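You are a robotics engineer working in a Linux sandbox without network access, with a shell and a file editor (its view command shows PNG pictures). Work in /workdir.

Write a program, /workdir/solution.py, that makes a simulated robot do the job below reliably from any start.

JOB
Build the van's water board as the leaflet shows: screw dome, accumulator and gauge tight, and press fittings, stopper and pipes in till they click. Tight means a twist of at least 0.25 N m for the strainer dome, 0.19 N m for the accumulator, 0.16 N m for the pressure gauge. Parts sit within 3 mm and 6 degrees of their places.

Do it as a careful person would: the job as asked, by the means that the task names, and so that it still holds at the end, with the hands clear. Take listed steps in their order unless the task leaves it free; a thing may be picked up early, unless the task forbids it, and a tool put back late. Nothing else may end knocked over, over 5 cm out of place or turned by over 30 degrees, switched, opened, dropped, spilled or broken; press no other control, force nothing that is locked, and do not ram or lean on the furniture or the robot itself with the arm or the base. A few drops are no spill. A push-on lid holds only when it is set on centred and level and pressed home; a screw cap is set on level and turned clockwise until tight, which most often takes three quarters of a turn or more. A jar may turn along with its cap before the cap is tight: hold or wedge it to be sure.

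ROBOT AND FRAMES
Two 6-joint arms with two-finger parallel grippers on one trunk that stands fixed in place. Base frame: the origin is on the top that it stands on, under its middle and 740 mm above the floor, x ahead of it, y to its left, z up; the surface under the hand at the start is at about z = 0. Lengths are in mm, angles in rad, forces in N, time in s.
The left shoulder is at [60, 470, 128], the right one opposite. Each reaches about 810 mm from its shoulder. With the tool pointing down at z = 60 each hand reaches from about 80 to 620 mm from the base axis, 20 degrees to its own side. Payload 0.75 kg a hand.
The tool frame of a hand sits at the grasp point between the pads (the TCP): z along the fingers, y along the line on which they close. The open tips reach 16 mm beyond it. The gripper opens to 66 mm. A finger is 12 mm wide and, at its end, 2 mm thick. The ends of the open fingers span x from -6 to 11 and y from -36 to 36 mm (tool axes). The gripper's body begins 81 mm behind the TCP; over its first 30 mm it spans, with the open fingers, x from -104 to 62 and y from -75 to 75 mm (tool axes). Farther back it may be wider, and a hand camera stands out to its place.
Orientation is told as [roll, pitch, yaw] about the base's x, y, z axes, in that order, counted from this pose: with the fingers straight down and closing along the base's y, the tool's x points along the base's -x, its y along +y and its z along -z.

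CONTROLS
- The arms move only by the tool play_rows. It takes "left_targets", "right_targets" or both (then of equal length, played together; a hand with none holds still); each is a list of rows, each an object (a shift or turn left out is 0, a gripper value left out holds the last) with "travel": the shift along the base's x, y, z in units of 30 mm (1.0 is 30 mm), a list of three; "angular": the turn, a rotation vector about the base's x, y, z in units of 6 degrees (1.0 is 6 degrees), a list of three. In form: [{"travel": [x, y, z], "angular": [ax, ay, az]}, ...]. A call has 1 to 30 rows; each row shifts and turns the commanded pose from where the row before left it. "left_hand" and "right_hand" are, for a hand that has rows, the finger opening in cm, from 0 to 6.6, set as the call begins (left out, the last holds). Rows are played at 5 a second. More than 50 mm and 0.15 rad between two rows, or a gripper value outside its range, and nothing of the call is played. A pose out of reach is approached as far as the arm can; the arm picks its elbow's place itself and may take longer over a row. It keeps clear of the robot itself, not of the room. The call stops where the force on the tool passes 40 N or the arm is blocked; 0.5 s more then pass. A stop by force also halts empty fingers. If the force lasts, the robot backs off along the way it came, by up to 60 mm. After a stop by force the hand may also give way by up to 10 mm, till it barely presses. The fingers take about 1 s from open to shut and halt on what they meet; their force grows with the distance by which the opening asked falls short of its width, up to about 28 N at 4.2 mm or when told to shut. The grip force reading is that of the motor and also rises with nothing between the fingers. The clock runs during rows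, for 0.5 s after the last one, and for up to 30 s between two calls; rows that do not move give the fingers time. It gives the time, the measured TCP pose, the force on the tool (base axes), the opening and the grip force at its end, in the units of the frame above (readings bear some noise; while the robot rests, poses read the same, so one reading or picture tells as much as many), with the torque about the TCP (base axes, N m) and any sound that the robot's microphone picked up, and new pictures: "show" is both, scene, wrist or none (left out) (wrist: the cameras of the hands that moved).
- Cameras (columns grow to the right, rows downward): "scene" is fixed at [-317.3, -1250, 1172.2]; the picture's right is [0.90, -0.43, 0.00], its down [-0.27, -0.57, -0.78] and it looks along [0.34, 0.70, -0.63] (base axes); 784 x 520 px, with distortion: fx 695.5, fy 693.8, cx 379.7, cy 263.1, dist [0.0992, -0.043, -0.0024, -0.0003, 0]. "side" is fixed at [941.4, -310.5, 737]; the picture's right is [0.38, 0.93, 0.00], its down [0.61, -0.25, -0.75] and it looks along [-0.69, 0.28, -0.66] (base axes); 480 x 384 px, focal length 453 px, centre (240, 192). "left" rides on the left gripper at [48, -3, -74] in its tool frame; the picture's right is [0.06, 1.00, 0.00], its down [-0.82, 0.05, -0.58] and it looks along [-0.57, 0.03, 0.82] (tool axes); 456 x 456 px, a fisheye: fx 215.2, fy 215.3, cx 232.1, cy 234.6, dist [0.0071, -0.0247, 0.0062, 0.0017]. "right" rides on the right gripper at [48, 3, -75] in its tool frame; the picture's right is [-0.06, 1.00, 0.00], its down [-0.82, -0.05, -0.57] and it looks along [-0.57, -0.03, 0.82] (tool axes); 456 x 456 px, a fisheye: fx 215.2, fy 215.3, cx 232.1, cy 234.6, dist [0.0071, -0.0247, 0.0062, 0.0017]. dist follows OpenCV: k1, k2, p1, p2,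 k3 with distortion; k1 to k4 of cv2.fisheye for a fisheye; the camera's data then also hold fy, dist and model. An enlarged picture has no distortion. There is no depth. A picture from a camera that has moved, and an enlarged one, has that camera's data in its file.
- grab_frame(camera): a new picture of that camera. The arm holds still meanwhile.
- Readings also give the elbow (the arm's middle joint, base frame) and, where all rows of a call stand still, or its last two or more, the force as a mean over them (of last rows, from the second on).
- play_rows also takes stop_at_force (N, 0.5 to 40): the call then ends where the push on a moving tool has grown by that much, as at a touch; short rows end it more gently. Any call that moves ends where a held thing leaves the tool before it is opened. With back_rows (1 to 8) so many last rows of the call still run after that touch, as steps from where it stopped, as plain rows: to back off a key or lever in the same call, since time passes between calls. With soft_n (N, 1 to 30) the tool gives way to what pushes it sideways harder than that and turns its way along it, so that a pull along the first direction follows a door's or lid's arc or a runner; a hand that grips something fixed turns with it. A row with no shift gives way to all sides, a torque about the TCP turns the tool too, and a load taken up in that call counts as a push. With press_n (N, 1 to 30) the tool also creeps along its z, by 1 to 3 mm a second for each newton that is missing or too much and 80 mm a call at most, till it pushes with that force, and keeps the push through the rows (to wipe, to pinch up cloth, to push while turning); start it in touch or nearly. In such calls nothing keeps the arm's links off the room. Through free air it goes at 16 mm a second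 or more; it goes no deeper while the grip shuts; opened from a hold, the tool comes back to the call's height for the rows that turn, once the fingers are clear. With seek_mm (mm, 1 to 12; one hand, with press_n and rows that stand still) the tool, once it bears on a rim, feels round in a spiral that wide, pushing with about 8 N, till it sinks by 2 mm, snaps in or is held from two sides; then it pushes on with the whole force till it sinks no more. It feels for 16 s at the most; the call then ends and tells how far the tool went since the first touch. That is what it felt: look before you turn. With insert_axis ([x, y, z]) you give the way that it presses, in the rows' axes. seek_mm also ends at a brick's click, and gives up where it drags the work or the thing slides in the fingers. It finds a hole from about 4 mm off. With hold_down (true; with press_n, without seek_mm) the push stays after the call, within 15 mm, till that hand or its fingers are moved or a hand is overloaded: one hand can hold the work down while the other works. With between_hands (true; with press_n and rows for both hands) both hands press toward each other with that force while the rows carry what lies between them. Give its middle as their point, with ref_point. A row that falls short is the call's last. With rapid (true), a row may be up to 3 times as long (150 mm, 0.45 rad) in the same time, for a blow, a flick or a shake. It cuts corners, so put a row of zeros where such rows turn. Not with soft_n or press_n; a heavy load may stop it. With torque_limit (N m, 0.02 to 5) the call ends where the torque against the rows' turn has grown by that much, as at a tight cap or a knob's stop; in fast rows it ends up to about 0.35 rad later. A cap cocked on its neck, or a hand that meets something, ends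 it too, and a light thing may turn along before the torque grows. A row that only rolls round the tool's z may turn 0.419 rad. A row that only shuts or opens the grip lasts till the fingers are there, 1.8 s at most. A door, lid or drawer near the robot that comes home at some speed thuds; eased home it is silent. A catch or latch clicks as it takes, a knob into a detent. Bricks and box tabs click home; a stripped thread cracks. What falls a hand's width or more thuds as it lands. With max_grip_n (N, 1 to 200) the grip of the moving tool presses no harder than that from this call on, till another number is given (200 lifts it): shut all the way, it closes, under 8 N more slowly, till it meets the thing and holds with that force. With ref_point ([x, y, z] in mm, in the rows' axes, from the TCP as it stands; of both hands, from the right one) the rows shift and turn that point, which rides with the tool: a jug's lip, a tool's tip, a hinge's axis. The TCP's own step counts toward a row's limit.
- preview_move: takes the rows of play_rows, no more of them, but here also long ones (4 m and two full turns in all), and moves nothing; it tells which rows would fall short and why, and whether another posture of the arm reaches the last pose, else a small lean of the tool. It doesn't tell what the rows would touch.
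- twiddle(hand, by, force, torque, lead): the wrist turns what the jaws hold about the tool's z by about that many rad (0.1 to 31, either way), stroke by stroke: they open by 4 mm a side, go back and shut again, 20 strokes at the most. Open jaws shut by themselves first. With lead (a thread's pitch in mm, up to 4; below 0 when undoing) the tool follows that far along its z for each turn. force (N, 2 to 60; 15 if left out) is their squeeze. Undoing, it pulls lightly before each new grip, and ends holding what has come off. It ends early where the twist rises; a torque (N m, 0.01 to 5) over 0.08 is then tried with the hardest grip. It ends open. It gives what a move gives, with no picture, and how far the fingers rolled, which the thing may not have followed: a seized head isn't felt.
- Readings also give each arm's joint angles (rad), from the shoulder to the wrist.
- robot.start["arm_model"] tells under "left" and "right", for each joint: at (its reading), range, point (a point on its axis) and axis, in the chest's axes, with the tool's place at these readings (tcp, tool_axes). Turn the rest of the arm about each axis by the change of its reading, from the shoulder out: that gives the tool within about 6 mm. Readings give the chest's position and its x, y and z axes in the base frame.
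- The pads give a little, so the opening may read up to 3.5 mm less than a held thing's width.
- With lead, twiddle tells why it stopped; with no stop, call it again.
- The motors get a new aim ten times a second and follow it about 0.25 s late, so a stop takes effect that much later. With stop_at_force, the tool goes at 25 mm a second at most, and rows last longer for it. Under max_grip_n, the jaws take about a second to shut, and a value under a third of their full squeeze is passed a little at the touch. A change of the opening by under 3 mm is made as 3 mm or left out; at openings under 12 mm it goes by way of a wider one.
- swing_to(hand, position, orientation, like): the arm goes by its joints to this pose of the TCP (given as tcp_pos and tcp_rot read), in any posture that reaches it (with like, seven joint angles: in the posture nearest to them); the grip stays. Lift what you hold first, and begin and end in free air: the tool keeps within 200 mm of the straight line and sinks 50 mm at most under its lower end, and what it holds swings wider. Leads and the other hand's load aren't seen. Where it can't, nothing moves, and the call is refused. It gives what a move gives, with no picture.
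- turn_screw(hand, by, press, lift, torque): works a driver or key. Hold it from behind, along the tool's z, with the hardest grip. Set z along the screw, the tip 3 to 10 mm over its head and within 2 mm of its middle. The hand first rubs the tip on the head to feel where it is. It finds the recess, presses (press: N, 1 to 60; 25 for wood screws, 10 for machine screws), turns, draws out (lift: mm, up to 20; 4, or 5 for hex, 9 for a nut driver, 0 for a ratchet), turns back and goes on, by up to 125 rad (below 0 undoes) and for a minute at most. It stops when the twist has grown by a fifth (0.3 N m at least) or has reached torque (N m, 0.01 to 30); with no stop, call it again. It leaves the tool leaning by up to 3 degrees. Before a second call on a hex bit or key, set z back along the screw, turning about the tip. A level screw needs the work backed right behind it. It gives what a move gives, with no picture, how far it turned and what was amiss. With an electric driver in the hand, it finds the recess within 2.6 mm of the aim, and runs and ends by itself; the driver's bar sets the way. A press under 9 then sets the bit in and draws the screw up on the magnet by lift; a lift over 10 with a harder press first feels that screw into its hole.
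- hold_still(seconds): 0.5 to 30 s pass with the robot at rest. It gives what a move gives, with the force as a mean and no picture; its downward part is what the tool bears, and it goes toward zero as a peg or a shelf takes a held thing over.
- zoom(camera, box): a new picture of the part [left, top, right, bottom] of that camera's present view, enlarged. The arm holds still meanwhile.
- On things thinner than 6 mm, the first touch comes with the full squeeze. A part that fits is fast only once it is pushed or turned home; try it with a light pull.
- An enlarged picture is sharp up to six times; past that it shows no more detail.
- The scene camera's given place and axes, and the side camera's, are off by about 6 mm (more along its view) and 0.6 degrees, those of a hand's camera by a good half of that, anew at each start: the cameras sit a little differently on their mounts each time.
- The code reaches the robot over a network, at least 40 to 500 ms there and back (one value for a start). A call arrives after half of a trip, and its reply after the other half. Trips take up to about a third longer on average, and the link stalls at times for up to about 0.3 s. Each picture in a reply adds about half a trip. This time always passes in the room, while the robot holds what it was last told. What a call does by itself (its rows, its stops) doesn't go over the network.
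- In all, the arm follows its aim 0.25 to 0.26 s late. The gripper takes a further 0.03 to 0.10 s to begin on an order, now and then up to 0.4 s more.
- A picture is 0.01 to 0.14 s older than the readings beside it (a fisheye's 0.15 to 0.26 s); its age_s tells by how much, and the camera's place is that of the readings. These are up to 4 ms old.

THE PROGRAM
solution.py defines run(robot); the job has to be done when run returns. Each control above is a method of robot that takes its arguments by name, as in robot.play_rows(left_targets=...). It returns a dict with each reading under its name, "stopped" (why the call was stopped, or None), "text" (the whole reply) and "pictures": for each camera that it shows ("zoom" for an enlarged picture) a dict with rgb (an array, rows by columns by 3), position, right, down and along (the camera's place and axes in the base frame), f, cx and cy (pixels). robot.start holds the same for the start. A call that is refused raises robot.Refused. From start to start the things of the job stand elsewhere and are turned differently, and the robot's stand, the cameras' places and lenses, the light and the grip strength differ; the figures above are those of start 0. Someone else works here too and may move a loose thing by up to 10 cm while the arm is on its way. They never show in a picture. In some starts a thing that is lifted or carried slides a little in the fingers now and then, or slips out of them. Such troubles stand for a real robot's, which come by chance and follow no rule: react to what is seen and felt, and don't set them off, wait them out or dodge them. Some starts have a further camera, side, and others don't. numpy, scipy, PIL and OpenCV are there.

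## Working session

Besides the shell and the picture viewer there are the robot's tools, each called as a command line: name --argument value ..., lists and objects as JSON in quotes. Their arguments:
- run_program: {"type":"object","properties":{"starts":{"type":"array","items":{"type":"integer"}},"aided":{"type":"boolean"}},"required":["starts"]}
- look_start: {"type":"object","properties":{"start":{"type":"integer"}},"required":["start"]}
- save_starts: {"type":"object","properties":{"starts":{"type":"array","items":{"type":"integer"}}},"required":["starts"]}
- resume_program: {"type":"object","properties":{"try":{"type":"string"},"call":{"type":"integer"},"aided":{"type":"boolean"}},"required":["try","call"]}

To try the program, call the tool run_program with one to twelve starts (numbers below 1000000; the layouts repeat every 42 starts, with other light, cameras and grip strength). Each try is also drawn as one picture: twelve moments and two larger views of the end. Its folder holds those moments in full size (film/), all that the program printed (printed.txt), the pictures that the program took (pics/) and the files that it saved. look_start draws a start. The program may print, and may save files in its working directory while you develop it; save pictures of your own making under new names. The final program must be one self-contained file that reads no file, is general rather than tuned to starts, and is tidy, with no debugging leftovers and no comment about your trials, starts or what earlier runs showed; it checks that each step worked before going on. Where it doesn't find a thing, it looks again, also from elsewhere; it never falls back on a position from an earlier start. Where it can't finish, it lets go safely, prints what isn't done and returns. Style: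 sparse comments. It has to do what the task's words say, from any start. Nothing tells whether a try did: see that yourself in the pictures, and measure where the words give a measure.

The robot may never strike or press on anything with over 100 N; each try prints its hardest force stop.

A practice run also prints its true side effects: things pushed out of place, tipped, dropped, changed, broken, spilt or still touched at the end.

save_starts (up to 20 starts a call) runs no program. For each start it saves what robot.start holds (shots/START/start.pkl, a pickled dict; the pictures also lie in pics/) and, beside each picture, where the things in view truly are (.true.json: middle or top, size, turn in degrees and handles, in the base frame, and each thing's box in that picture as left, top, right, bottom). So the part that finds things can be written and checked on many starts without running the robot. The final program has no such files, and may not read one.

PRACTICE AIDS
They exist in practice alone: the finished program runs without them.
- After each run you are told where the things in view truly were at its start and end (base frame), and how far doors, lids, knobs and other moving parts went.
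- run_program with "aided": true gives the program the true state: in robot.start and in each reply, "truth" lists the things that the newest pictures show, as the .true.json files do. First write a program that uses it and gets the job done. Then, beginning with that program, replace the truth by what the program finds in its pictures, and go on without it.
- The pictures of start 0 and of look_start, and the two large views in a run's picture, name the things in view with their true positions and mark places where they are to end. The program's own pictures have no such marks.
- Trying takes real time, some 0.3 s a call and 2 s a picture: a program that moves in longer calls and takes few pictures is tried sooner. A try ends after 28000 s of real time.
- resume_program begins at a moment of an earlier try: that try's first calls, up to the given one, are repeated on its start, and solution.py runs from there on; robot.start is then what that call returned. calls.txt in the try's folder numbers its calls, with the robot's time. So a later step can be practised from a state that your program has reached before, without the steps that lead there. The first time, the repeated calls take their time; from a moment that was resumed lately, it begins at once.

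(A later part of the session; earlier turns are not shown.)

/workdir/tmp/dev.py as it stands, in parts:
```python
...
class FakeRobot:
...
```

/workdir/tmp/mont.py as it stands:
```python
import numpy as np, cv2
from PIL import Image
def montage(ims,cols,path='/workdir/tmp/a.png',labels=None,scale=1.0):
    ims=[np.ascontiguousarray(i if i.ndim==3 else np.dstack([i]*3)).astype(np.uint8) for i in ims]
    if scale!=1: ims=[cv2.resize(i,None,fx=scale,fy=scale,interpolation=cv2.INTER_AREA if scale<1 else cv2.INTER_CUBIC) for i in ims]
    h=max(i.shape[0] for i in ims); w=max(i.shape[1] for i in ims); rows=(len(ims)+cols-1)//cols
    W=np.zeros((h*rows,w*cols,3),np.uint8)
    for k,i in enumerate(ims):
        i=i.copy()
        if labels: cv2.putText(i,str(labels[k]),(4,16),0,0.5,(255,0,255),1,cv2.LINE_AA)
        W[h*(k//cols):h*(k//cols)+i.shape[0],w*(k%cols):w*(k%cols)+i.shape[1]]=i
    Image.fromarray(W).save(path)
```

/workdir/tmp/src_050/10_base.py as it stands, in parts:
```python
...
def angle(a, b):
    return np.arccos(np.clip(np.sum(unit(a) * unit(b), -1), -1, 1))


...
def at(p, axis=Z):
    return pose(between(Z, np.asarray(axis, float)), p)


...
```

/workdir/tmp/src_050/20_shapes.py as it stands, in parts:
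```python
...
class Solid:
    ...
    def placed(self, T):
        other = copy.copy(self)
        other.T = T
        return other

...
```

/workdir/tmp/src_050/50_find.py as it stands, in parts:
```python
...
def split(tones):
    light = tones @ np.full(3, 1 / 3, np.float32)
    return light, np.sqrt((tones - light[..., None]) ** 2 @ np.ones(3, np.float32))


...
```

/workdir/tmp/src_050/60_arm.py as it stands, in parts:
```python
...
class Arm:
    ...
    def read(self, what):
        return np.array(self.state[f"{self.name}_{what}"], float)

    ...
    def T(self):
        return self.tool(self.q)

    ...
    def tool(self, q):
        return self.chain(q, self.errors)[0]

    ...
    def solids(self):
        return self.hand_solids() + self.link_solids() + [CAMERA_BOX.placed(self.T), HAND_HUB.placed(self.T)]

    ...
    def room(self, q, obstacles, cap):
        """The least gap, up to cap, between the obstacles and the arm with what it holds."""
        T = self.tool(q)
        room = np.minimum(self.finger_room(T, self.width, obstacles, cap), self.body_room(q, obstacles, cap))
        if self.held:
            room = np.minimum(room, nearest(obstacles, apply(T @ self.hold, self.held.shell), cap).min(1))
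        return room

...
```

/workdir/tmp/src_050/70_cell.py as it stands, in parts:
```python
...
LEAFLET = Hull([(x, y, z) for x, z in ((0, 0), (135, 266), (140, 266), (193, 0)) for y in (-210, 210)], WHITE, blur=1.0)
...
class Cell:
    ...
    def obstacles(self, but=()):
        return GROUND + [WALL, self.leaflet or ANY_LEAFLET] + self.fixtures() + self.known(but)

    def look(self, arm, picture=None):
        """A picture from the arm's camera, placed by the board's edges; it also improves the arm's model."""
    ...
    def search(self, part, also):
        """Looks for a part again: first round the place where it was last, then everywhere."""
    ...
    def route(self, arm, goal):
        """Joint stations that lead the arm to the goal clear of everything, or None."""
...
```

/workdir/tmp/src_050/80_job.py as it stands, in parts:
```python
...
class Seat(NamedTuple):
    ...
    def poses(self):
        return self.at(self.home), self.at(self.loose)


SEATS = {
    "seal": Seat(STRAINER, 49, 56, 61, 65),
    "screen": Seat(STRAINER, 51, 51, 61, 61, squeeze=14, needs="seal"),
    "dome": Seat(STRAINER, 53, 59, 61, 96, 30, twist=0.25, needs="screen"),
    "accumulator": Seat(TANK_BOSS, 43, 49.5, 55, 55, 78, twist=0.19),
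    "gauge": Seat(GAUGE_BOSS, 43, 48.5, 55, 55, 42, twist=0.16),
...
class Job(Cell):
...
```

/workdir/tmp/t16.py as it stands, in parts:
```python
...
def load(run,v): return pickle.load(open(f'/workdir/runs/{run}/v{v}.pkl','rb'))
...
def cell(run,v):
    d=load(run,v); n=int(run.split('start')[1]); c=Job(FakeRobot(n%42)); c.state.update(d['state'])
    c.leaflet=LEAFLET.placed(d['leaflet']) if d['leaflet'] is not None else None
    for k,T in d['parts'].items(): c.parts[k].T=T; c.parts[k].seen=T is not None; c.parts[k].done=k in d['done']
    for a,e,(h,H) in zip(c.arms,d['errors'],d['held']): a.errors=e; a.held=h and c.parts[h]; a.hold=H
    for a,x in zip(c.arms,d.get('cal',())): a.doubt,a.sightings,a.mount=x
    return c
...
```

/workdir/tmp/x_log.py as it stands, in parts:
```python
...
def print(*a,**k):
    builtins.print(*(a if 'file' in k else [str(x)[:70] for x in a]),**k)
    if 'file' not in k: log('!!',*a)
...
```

```bash
cd /workdir/tmp; cat dev.py | head -40; cat > t62.py <<'E'
from t16 import *
st=pickle.load(open('/workdir/runs/051_start2036/state.pkl','rb'))
r=FakeRobot(2036%42); r.start={**r.start,**st}
c=Job(r)
for n in ('seal','screen','dome','accumulator'): p=c.parts[n]; p.T=SEATS[n].poses[0]; p.seen=p.done=True
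c.parts['gauge'].T=SEATS['gauge'].poses[1]
c.leaflet=LEAFLET.placed(at([605-96,-33,0]))
for a in c.arms:
    for k in range(2): v=c.look(a,st['pictures'][a.name]); print(v.share,a.T[:3,3])
arm=c.arms[0]; print(arm.q,np.degrees(angle(arm.T[:3,2],-Z)))
obs=c.obstacles()+c.arms[1].solids()
print([(getattr(o,'name',k),round(float(arm.room(arm.q[None],[o],40)[0]),1)) for k,o in enumerate(obs) if arm.room(arm.q[None],[o],40)[0]<39])
for b in np.arange(0,0.3,0.02):
    q=arm.q+[0,-b,0,0,0,0]; print(round(b,2),arm.tool(q)[:3,3],arm.room(q[None],c.obstacles(),40),arm.room(q[None],c.arms[1].solids(),40))
home = np.array([-0.1, -0.25, 1.5, 0, 1.7, arm.q[5]])
print([c.route(arm,home) is not None for _ in range(10)])
pickle.dump([a.errors for a in c.arms],open('e2036.pkl','wb'))
E
python t62.py
```

```text
import os; os.environ['OMP_NUM_THREADS']='1'; os.environ['OPENBLAS_NUM_THREADS']='1'
import sys,pickle,time,glob; sys.path[:0]=['/workdir/tmp']
for _f in sorted(glob.glob('/workdir/src/[0-9]*.py')): exec(compile(open(_f).read(),_f,'exec'))
from mont import montage
cv2.setNumThreads(1)
np.set_printoptions(linewidth=200,suppress=True,precision=2)
def unpack(d):
    v=View.__new__(View); v.__dict__.update(d); dec=lambda x:cv2.imdecode(x,-1) if x.ndim==1 else x; v.rgb=np.float32(dec(v.rgb)*v.white/255); v.usable=np.float32(dec(v.usable)); return v
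class FakeRobot:
    class Refused(Exception): pass
    def __init__(s,n): s.start=pickle.load(open(f'/workdir/shots/{n}/start.pkl','rb'))
def outline(view,solids,scene=None,scale=1,mask=True,im=None):
    if im is None:
        im=np.clip(view.rgb+(1-view.usable[...,None])*[0,30,0]*mask,0,255).astype(np.uint8)
        im=cv2.resize(im,None,fx=scale,fy=scale,interpolation=cv2.INTER_CUBIC)
    if not solids: return im
    e=Edges(view,solids,scene or SCENERY+solids,2,spacing=3,contrast=10)
    for (u,v),er,w in zip(view.project(e.points),e.error(),e.weight):
        c=(255,0,0) if w<=0 else (0,255,0) if abs(er)<.8 else (255,0,255)
        cv2.circle(im,(int(((u+.5)*scale-.5)*16),int(((v+.5)*scale-.5)*16)),10,c,-1,cv2.LINE_AA,4)
    return im
0.8210332103321033 [373.89 -93.79 130.25]
0.8222222222222222 [373.89 -93.79 130.26]
0.8634920634920635 [ 423.13 -192.9   185.77]
0.864516129032258 [ 423.13 -192.92  185.77]
[ 1.03  0.81  0.68 -0.02  1.34 -0.02] 19.28853103109872
[('accumulator', 15.9), ('gauge', 22.9), (37, 20.5)]
0.0 [373.89 -93.79 130.26] [15.91] [20.51]
0.02 [373.81 -93.64 142.72] [22.51] [12.62]
0.04 [373.59 -93.28 155.18] [29.42] [12.29]
0.06 [373.26 -92.7  167.63] [36.58] [11.44]
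0.08 [372.79 -91.9  180.06] [40.] [15.47]
0.1 [372.21 -90.89 192.47] [40.] [19.77]
0.12 [371.5  -89.67 204.85] [40.] [25.07]
0.14 [370.66 -88.23 217.21] [40.] [31.18]
0.16 [369.7  -86.58 229.52] [40.] [37.42]
0.18 [368.62 -84.71 241.8 ] [40.] [40.]
0.2 [367.41 -82.64 254.03] [40.] [40.]
0.22 [366.08 -80.35 266.21] [40.] [40.]
0.24 [364.63 -77.85 278.34] [40.] [40.]
0.26 [363.06 -75.15 290.41] [40.] [40.]
0.28 [361.36 -72.23 302.41] [40.] [40.]
[False, False, False, False, False, False, False, False, False, False]
```

```bash
cd /workdir/tmp; cat > t63.py <<'E'
from t16 import *
import re
out=[]
for run in sorted(glob.glob('/workdir/runs/03[46]_*')):
    name=os.path.basename(run); L=open(run+'/dbg.txt').read().split('\n')
    for i,l in enumerate(L):
        if l.startswith('CHECK'):
            m=re.search(r'look(\d+)',L[i+1])
            if m and os.path.exists(f'{run}/v{m[1]}.pkl'):
                c=cell(name,int(m[1])); a,b=c.arms
                out.append((round(min(a.room(a.q[None],b.solids(),60)[0],b.room(b.q[None],a.solids(),60)[0]),1),name,l))
print(len(out)); [print(*o) for o in sorted(out)[:15]]
E
python t63.py; cd ..; ls runs/050_start2044/film; ls runs/050_start2044/pics | grep png | tail -110 | tr '\n' ' '
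```

```text
265
-6.8 034_start87 CHECK accumulator
0.9 034_start77 CHECK accumulator
1.4 034_start78 CHECK accumulator
10.7 036_start1031 CHECK accumulator
12.6 034_start87 CHECK seal
17.3 036_start1031 CHECK seal
17.9 034_start68 CHECK seal
18.2 034_start83 CHECK blue pipe
18.6 034_start79 CHECK blue pipe
18.8 034_start87 CHECK screen
18.9 034_start78 CHECK seal
19.2 034_start68 CHECK blue pipe
19.3 034_start87 CHECK dome
19.7 034_start77 CHECK red pipe
20.1 034_start79 CHECK seal
00_0s.png
01_42s.png
02_125s.png
03_183s.png
04_289s.png
05_405s.png
06_626s.png
07_864s.png
08_1068s.png
09_1249s.png
10_1543s.png
11_1744s.png
102_right.png 1033_right.png 1040_right.png 1043_left.png 1045_right.png 1046_left.png 1057_right.png 1058_left.png 107_left.png 114_left.png 116_right.png 118_left.png 119_right.png 129_left.png 130_right.png 135_left.png 143_left.png 145_right.png 147_left.png 148_right.png 159_left.png 160_right.png 164_left.png 247_left.png 249_right.png 252_left.png 260_left.png 262_right.png 264_left.png 265_right.png 274_left.png 275_right.png 278_right.png 472_right.png 474_left.png 479_left.png 489_left.png 491_right.png 494_left.png 495_right.png 503_left.png 504_right.png 509_right.png 692_right.png 694_left.png 698_right.png 707_right.png 709_left.png 711_right.png 712_left.png 725_right.png 726_left.png 730_right.png 736_right.png 738_left.png 740_right.png 741_left.png 751_right.png 752_left.png 756_left.png 768_left.png 771_right.png 774_right.png 784_right.png 786_left.png 788_right.png 789_left.png 798_right.png 799_left.png 804_right.png 817_right.png 819_left.png 823_right.png 826_right.png 828_right.png 830_right.png 834_right.png 842_right.png 844_left.png 846_right.png 847_left.png 854_right.png 855_left.png 859_right.png 866_right.png 883_right.png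 898_right.png 900_left.png 904_right.png 906_right.png 908_right.png 912_left.png 919_left.png 925_left.png 929_right.png 938_right.png 940_left.png 943_right.png 944_left.png 951_right.png 952_left.png 956_right.png 967_right.png 969_left.png 973_right.png 981_right.png 984_left.png 986_right.png 987_left.png 999_right.png 
```

View /workdir/runs/050_start2044/film.png

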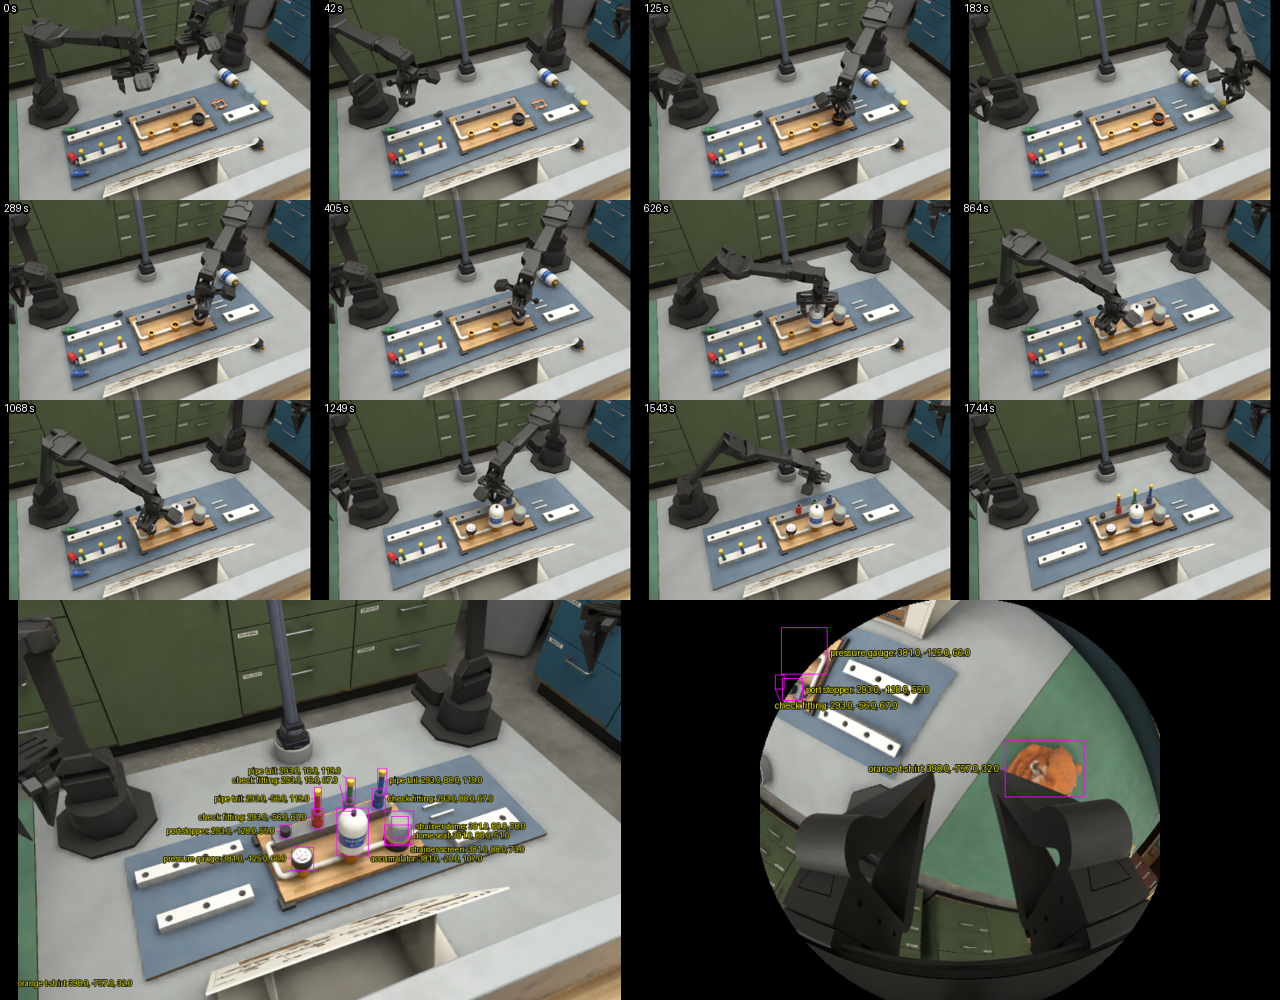

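```bash
cd /workdir; grep -n grab runs/050_start2044/calls.txt | tail -62 | head -32 | cut -d: -f2 | tr '\n' ';'; cd tmp; python - <<'E'
from mont import *
n=['842_right','847_left','854_right','855_left','859_right','866_right','883_right','898_right','900_left']
montage([np.array(Image.open(f'/workdir/runs/050_start2044/pics/{k}.png'))[...,:3] for k in n],3,labels=n)
E
```

```text
729 1295.6 s grab_frame;731 1300.0 s grab_frame;733 1301.7 s grab_frame;734 1301.9 s grab_frame;743 1312.8 s grab_frame;744 1313.0 s grab_frame;748 1322.8 s grab_frame;761 1339.7 s grab_frame;763 1344.6 s grab_frame;767 1354.5 s grab_frame;770 1357.9 s grab_frame;772 1363.7 s grab_frame;774 1367.8 s grab_frame;778 1378.0 s grab_frame;785 1391.8 s grab_frame;787 1397.0 s grab_frame;789 1399.1 s grab_frame;790 1399.3 s grab_frame;797 1408.3 s grab_frame;798 1408.5 s grab_frame;802 1419.0 s grab_frame;809 1428.0 s grab_frame;826 1450.4 s grab_frame;840 1468.8 s grab_frame;842 1474.0 s grab_frame;846 1483.1 s grab_frame;848 1485.3 s grab_frame;850 1487.0 s grab_frame;854 1502.3 s grab_frame;861 1518.3 s grab_frame;867 1525.1 s grab_frame;871 1537.6 s grab_frame;
```

View /workdir/tmp/a.png

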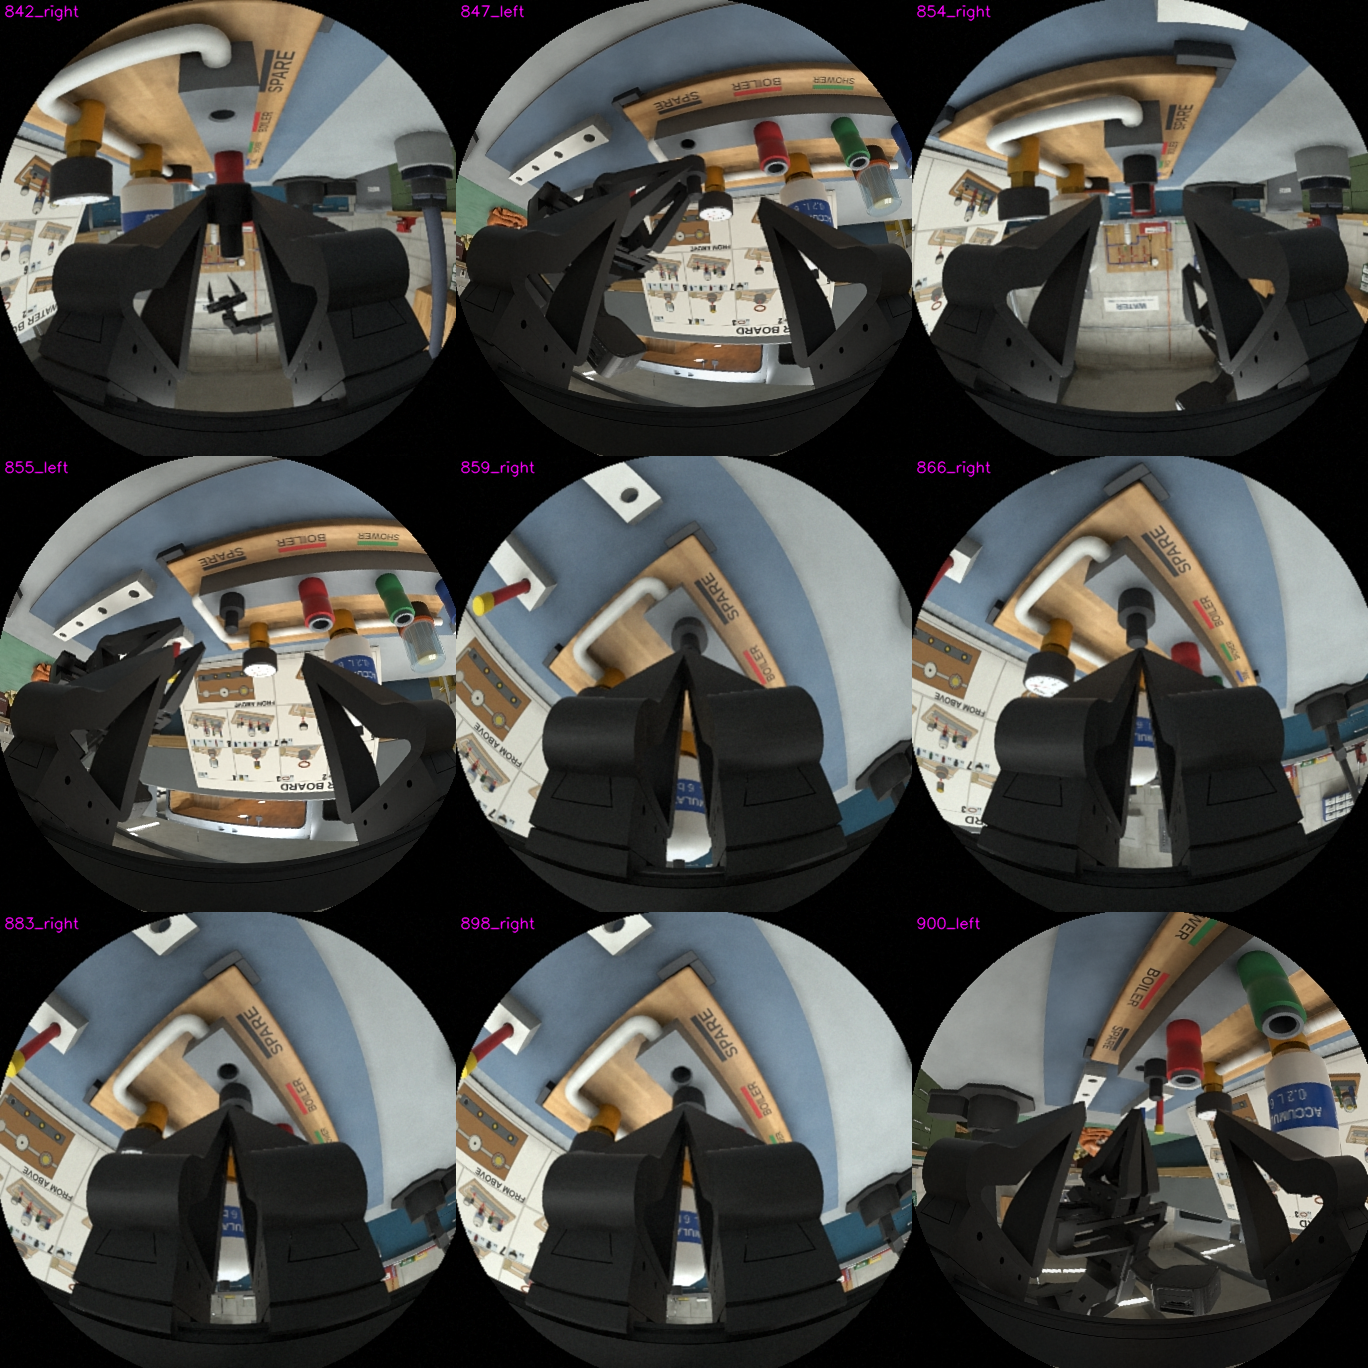

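```bash
cd /workdir/tmp; python - <<'E'
from mont import *
n=['823_right','826_right','828_right','830_right','834_right','844_left']
montage([np.array(Image.open(f'/workdir/runs/050_start2044/pics/{k}.png'))[...,:3] for k in n],3,labels=n)
E
cat ../src/50_find.py; sed -n 1,128p ../src/40_world.py
```

```text
# ---------------------------------------------------------------- finding things

def survey_heights():
    eye = np.array([330, 0, 2e4])
    rays = unit(grid(np.arange(0, 720, 2), np.arange(-600, 600, 2), [0]) - eye)
    heights = eye[2] + rays[:, 2] * np.minimum(cast(GROUND, eye, rays)[0], -eye[2] / rays[:, 2])
    return cv2.erode(np.float32(heights).reshape(360, 600), np.ones((3, 3)))


HEIGHTS = survey_heights()


def ground(P):
    return sample(HEIGHTS, (P[..., 1::-1] + [600, 0]) / 2, cv2.INTER_NEAREST)


def posed(part, middle, heading, tilt):
    R = spin(2, heading) @ spin(1, tilt)
    return pose(R, middle - R @ part.middle)


def dropped(part, T):
    shell = apply(T, part.shell)
    return shifted(T, Z * (ground(shell) - shell[..., 2]).max(-1)[..., None])


def settled(part, T):
    """The pose in which the ground would let the part stand at that place, if it is near T; else T."""
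    heading, tilt = grid(compass(24), np.arange(0, 0.42, 0.02)).T
    poses = dropped(part, posed(part, apply(T, part.middle), heading, tilt))
    lowest = poses[apply(poses, [part.middle])[:, 0, 2].argmin()]
    near = angle(lowest[:3, 2], T[:3, 2]) < 0.2 and abs(lowest[2, 3] - T[2, 3]) < 5 and T[2, 3] < PLATE_TOP
    return lowest if near else T


def tone(rgb):
    return np.log(np.asarray(rgb, np.float32) + 25)


def split(tones):
    light = tones @ np.full(3, 1 / 3, np.float32)
    return light, np.sqrt((tones - light[..., None]) ** 2 @ np.ones(3, np.float32))


class Evidence:
    """A view compared with the known scene: what is odd in it may be explained by a further thing.
    Veils are solids whose looks are not known."""

    def __init__(self, view, scene, veils):
        self.view = view
        depth, colour, owner = view.render(scene + veils, 2)
        valid = view.usable * cv2.erode(np.float32((owner >= 0) & (owner < len(scene))), np.ones((5, 5)))
        seen = tone(cv2.GaussianBlur(view.rgb, (0, 0), 0.8))
        difference = seen - tone(np.minimum(colour, view.white))
        light, hue = split(difference)
        weight = (valid * np.exp(-(hue / 0.08) ** 2 - (light / 0.25) ** 2))[..., None]
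        sums = cv2.GaussianBlur(cv2.resize(np.dstack([weight * difference, weight]), None, fx=0.125, fy=0.125,
                                           interpolation=cv2.INTER_AREA), (0, 0), 6)
        lighting = cv2.resize(sums[..., :3] / (sums[..., 3:] + 0.02), valid.shape[::-1])
        difference -= lighting
        for k in np.flatnonzero(np.bincount(owner[valid > 0]) > 1500):
            difference[owner == k] -= np.median(difference[(owner == k) & (valid > 0)][::5], 0).clip(-0.2, 0.2)
        light, hue = split(difference)
        odd = np.log1p((light / np.where(light > 0, 0.09, 0.25)) ** 2 + (hue / (0.05 + 0.1 * split(tone(colour))[1])) ** 2)
        odd = cv2.morphologyEx(np.float32(np.minimum(odd, 3)), cv2.MORPH_OPEN, np.ones((3, 3)))
        self.seen = np.dstack([seen - lighting, odd])
        self.behind = np.dstack([colour, depth * valid])

    def support(self, points, colours, cover, opacity):
        """How much better these colours fit the picture at these points than the backdrop does, and where they show."""
        uv = self.view.project(points)
        seen, behind = sample(self.seen, uv), sample(self.behind, uv, cv2.INTER_NEAREST)
        shown = behind[..., 3] > norm(points - self.view.eye) - 3
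        model = tone(np.minimum(behind[..., :3] + cover * (colours - behind[..., :3]), self.view.white))
        light, hue = split(seen[..., :3] - model)
        wrong = np.log1p((light / 0.3 / opacity) ** 2 + (hue / (0.08 + 0.3 * split(model)[1]) / opacity) ** 2)
        return shown * (seen[..., 3] - 0.5 - np.minimum(wrong, 3) * (0.3 + 0.7 * seen[..., 3] / 3)), shown

    def weigh(self, thing, poses):
        """The support for a thing at each of these poses and the area that shows of it, in pixels."""
        points, normals, colours, areas = thing.coat
        cover = thing.cover(normals)
        points, normals = apply(poses, points), normals @ np.swapaxes(poses[:, :3, :3], 1, 2)
        sight = self.view.eye - points
        which, spot = np.nonzero(np.einsum("nki,nki->nk", sight, normals) > 0)
        points, normals, sight = points[which, spot], normals[which, spot], sight[which, spot]
        pixels = areas[spot] * (sight * normals).sum(1) * self.view.focal[0] ** 2 / np.maximum(norm(sight), 50) ** 3
        values = self.support(points, lit(colours[spot], normals[:, 2]), cover[spot], thing.opacity)
        return np.array([np.bincount(which, pixels * value, len(poses)) for value in values])


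def weigh(thing, poses, evidence):
    return sum((e.weigh(thing, poses) for e in evidence), np.zeros((2, len(poses))))


def likely_places(part, evidence, count):
    """Places where the part's key colour shows in the views."""
    xs, ys = np.arange(20, 700, 5), np.arange(-590, 590, 5)
    floor = grid(xs, ys, [0])
    floor[:, 2] = np.minimum(ground(floor), RACK_TOP)
    heat = -np.inf
    for height in part.key_heights:
        support, shown = np.sum([e.support(floor + Z * height, lit(part.key, 0.7), part.cover(Z[None]), part.opacity)
                                 for e in evidence], 0)
        level = np.float32(support / (shown + 1)).reshape(len(xs), -1)
        heat = np.maximum(heat, cv2.GaussianBlur(np.maximum(level, 0), (0, 0), part.radius / 8).ravel())
    places = []
    while len(places) < count and heat.max() > 0.02:
        places.append(floor[heat.argmax()])
        heat[norm(floor - places[-1]) < 1.5 * part.radius + 15] = 0
    return places


def search_near(part, place, evidence, spread):
    """A few poses near a place at which the part explains the views best."""
    def from_numbers(v):
        return posed(part, v[..., :3], v[..., 3], v[..., 4])

    def score(v):
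        poses = from_numbers(v)
        sunk = dropped(part, poses)[:, 2, 3] - poses[:, 2, 3]
        support = weigh(part, poses, evidence)[0]
        return support - np.abs(support) * (sunk / 15) ** 2

    probe = dropped(part, posed(part, place, np.zeros(1), np.ones(1)))
    evidence = sorted(evidence, key=lambda e: -e.weigh(part, probe)[1, 0])[:4]
    n = 500
    tries = np.c_[place + RANDOM.normal(0, spread, (n, 3)), RANDOM.uniform(0, 2 * np.pi, n), RANDOM.choice(part.rests, n)]
    tries[:, :3] = apply(dropped(part, from_numbers(tries)), part.middle[None])[:, 0]
    tries = tries[np.argsort(-score(tries))]
    found = []
    for _ in range(4):
        found.append(from_numbers(climb(score, tries[0], np.diag([4, 4, 2, 0.25, 0.1]) ** 2, 6, 70)))
        if np.divide(*weigh(part, found[0][None], evidence)[:, 0] + [0, 1]) < 0.1:
            return []
        axes = from_numbers(tries)[:, :3, 2]
        tries = tries[np.argsort(angle(axes, axes[0]) < 1.0, kind="stable")]
    return found


def refine(thing, views, scene, spread, searches=(4, 2, 2)):
    """Fits thing.T to its edges in the views; spread is the covariance of its present pose.
    Gives the share of edges found."""
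    first, prior, bias = thing.T, inv(spread), looseness(thing, 0.3, 0.008)
    for search in searches:
        start = thing.T
        edges = [Edges(view, [thing], scene + [thing], search, spacing=2.0, contrast=22 * thing.opacity) for view in views]
        for scale in np.geomspace(search * 0.7, max(search * 0.15, 0.8), 5):
            curvature, slope, found = prior, prior @ gap(thing.T, first), []
            for e in edges:
                points = apply(thing.T @ inv(start), e.points)
                error, J = e.error(points), e.gradient(points, thing.T[:3, 3])
                weighted = J.T * e.trust(error, scale) * EDGE_WORTH
                weighted = inv(np.eye(6) + weighted @ J @ bias) @ weighted
                curvature, slope = curvature + weighted @ J, slope + weighted @ error
                leeway = 0.5 + e.sigma + 0.3 * e.view.focal[0] / norm(points - e.view.eye)
                found += list((np.abs(error) < leeway) & (e.weight > 0))
            thing.T = nudged(thing.T, -np.linalg.solve(curvature, slope))
    return sum(found) / (len(found) + 5)


def looseness(thing, shift, turn, pivot=None):
    """The covariance of a thing's pose if it may shift, and turn about a pivot, by these amounts."""
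    lever = np.eye(6)
    lever[:3, 3:] = np.cross(np.eye(3), thing.T[:3, 3] - (thing.centre if pivot is None else pivot)).T
    return lever @ np.diag(np.r_[np.ones(3) * shift, np.ones(3) * turn] ** 2) @ lever.T


# ---------------------------------------------------------------- the kit

BENCH, MAT, WOOD, GREY = (165, 163, 162), (105, 120, 140), (205, 158, 110), (150, 149, 150)
WHITE, BLACK, DARK, STEM, MESH = (236, 231, 225), (66, 65, 65), (33, 33, 34), (129, 130, 134), (165, 165, 167)
BLUE, GREEN, RED, ORANGE, YELLOW = (66, 97, 173), (68, 135, 86), (200, 61, 61), (220, 123, 70), (238, 208, 80)
BRASS, DULL_BRASS, LABEL, GLASS = (205, 160, 62), (135, 101, 43), (88, 116, 187), (186, 202, 212)

MAT_TOP, RACK_TOP, PLATE_TOP, PORT_TOP = 9.0, 29.0, 27.0, 55.0
COLOURS = {"blue": BLUE, "green": GREEN, "red": RED}
PORTS = {"blue": (294, 108), "green": (294, 36), "red": (294, -36), "spare": (294, -108)}
STRAINER, TANK_BOSS, GAUGE_BOSS = (382, 108), (382, 0), (382, -105)


def drilled(xs, ys, zs, colour, holes, depth, wall):
    """A box and the linings of the chamfered holes in its top."""
    linings = [Lathe([(r + 1, 0), (r, -1, colour), (r, -depth, wall), (0, -depth, lit(wall, 0))], at([x, y, zs[1]]))
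               for x, y, r in holes]
    return [Box(xs, ys, zs, colour, holes=[(x, y, r + 1) for x, y, r in holes])], linings


def boss(place, outer, inner):
    return Lathe([(outer, PLATE_TOP), (outer, PORT_TOP, (250, 175, 40)), (inner + 1, PORT_TOP, BRASS),
                  (inner, PORT_TOP - 1, BRASS), (inner, PORT_TOP - 14, (160, 95, 15)),
                  (0, PORT_TOP - 14, (110, 70, 10))], at([*place, 0]), blur=0.3)


TABLE = Box((-75, 725), (-600, 600), (-200, 0), BENCH)
BOARD = Box((190, 470), (-430, 430), (0, MAT_TOP - 0.02), (160, 125, 95))
DRILLED, LININGS = (sum(column, []) for column in zip(
    drilled((387, 433), (225, 380), (MAT_TOP, RACK_TOP), WHITE, [(410, 250, 10.7), (410, 355, 7.1)], 19, STEM),
    drilled((250, 280), (-413, -197), (MAT_TOP, RACK_TOP), WHITE, [(265, -215 - 60 * k, 6.5) for k in range(4)], 19,
            STEM),
    drilled((365, 395), (-390, -210), (MAT_TOP, RACK_TOP), WHITE, [(380, -230 - 70 * k, 6.5) for k in range(3)], 19,
            STEM),
    drilled((278, 310), (-135, 135), (PLATE_TOP, PORT_TOP), GREY, [(*p, 6.3) for p in PORTS.values()], 16, BLACK)))
PAINT = [Box((190, 470), (-430, 430), (MAT_TOP - 0.02, MAT_TOP), MAT, blur=0.3)] + [
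    Box((267.3, 271.8), (y - 21.2, y + 21.2), (PLATE_TOP, PLATE_TOP + 0.02), COLOURS.get(name, BLACK), blur=0.2)
    for name, (_, y) in PORTS.items()]
MANIFOLD = [
    Box((250.8, 429.3), (-159.7, 159.7), (MAT_TOP, PLATE_TOP), WOOD, blur=0.8),
    boss(TANK_BOSS, 17.9, 10.4),
    boss(GAUGE_BOSS, 12.9, 6.9),
    Lathe([(27.9, PLATE_TOP), (27.9, 48.8, BLACK), (20.2, 48.8, BLACK), (20.2, 61, BLACK),
           (15.5, 61, (75, 73, 73)), (15.5, 51, DARK), (0, 51, BLACK)], at([*STRAINER, 0]), blur=0.2),
    Lathe([(0, -138), (6, -138, WHITE), (6, 160, WHITE), (0, 160, WHITE)], at([382, 0, 38.2], Y), blur=0.5),
    Lathe([(6, 305), (6, 370, WHITE)], at([0, -150, 38.2], X), blur=0.5)]
RAILS = [Box((x - 2.9, x + 2.9), (220, 280), (MAT_TOP, 17), WHITE, blur=0.5) for x in (309, 341)]
STOPS = [Box(340 + sx * np.array(xs), sy * np.array(ys), (MAT_TOP, 19), BLACK)
         for sx in (1, -1) for sy in (1, -1) for xs, ys in (((91, 99), (137, 169)), ((67, 99), (161, 169)))]
WALL = Box((735, 900), (-900, 900), (0, 450), BENCH)

GROUND = [TABLE, BOARD] + DRILLED + MANIFOLD + RAILS + STOPS
SCENERY = GROUND + LININGS + PAINT
LANDMARKS = DRILLED + LININGS + PAINT + MANIFOLD + RAILS


class Part(Lathe):
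    """A part of the kit, with its origin at the end that goes in. Its pose T is None until it is found.
    rests: the tilts at which it can lie; key: a colour that shows on it in any of them."""

    def __init__(self, name, profile, key, rests):
        super().__init__(profile)
        self.name, self.key, self.rests = name, key, np.radians(rests)
        self.kind = name.split()[-1]
        self.seen = self.fast = self.done = False
        self.key_heights = {0.8 * min(self.radius, self.length), self.radius, min(self.length, 60), min(self.length, 79)}
        skin = self.skin(self.reach / 6)
        outer = self.distance(skin[0] + skin[1] * 100) > 95
        self.coat = [values[outer] for values in skin]
        self.shell = self.skin(self.reach / 7, rims=True)[0]


class Dome(Part):
    """A clear part whose frosted ceiling shows through its walls."""
    opacity = 0.5
    ceiling = Lathe([(0, 46), (22, 46, GLASS), (22, 47, GLASS), (0, 47, GLASS)])

    def cover(self, normals):
        return self.opacity + 0.35 * normals[:, 2:] ** 6

    def cast(self, eye, rays):
        depth, normal, paint = super().cast(eye, rays)
        paint = paint * (1 - 0.18 * normal[:, 2:] ** 2)
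        inner = self.ceiling.cast(eye, rays)
        hit = np.isfinite(inner[0])
        depth[hit], normal[hit], paint[hit] = (values[hit] for values in inner)
        return depth, normal, paint


def painted(*runs):
    """A profile from runs of a colour followed by the points that bear it."""
    return [(r, z, colour) for colour, *points in runs for r, z in points]


def fitting(name):
    return Part(f"{name} fitting", painted(
        (STEM, (0, 0), (4.8, 0), (6, 1.2), (6, 18)),
        (COLOURS[name], (11.9, 18), (11.9, 31.5), (10.8, 36.8), (11.9, 42), (11.9, 56), (9.4, 56)),
        (STEM, (9.4, 60), (7.3, 60), (6.3, 59)), (DARK, (6.3, 42), (0, 42))), COLOURS[name], (90, 90, 90, 0, 180))


def pipe(name):
    return Part(f"{name} pipe", painted(
        (COLOURS[name], (0, 0), (4.8, 0), (5.9, 1.2), (5.9, 68)),
        (YELLOW, (7.5, 68), (7.5, 79), (6.5, 80), (0, 80))), YELLOW, (0, 0, 0, 90, 90, 160))


def kit():
    """The parts, the plainest to see first."""
    return [
        Part("accumulator", painted(
            (DULL_BRASS, (0, 0), (8.6, 0), (9.7, 1), (9.7, 12.4), (14.2, 12.4), (14.2, 20.5)),
            (WHITE, (19.7, 20.5), (24.1, 23), (28, 29.4), (28, 53.2)), (LABEL, (28, 82.8)),
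            (WHITE, (28, 99.2), (25, 110), (16.1, 117), (4, 119.7)), (BLACK, (4, 129), (0, 129))), LABEL, (0, 92, 92, 103)),
        Part("seal", painted((ORANGE, (21.8, 0), (27, 0), (27, 4), (21.8, 4), (21.8, 0))), ORANGE, (0, 0, 45, 85)),
        Part("screen", painted(
            (YELLOW, (0, 0), (14, 0), (15, 1), (15, 6), (14.3, 6)), (MESH, (14.3, 38)),
            (YELLOW, (15, 38), (15, 43), (14, 44), (0, 44))), YELLOW, (0, 90)),
        *map(fitting, COLOURS), *map(pipe, COLOURS),
        Part("gauge", painted(
            (DULL_BRASS, (0, 0), (5.2, 0), (6.2, 1), (6.2, 12), (9.8, 12), (9.8, 24.2)),
            (BLACK, (19.5, 24.2), (21, 25.7), (21, 44.5), (18.8, 46)), (WHITE, (0, 46))), BLACK, (0, 58, 90, 180)),
        Part("stopper", painted((BLACK, (0, 0), (4.7, 0), (5.9, 1.2), (5.9, 18), (11, 18), (11, 34.8), (9.8, 36), (0, 36))),
             BLACK, (90, 90, 180, 0)),
        Dome("dome", painted((GLASS, (0, 47), (22, 47), (22, 0), (26, 0), (26, 46), (22, 50), (0, 50))),
             GLASS, (0, 0, 17, 17, 78, 90, 180))]
```

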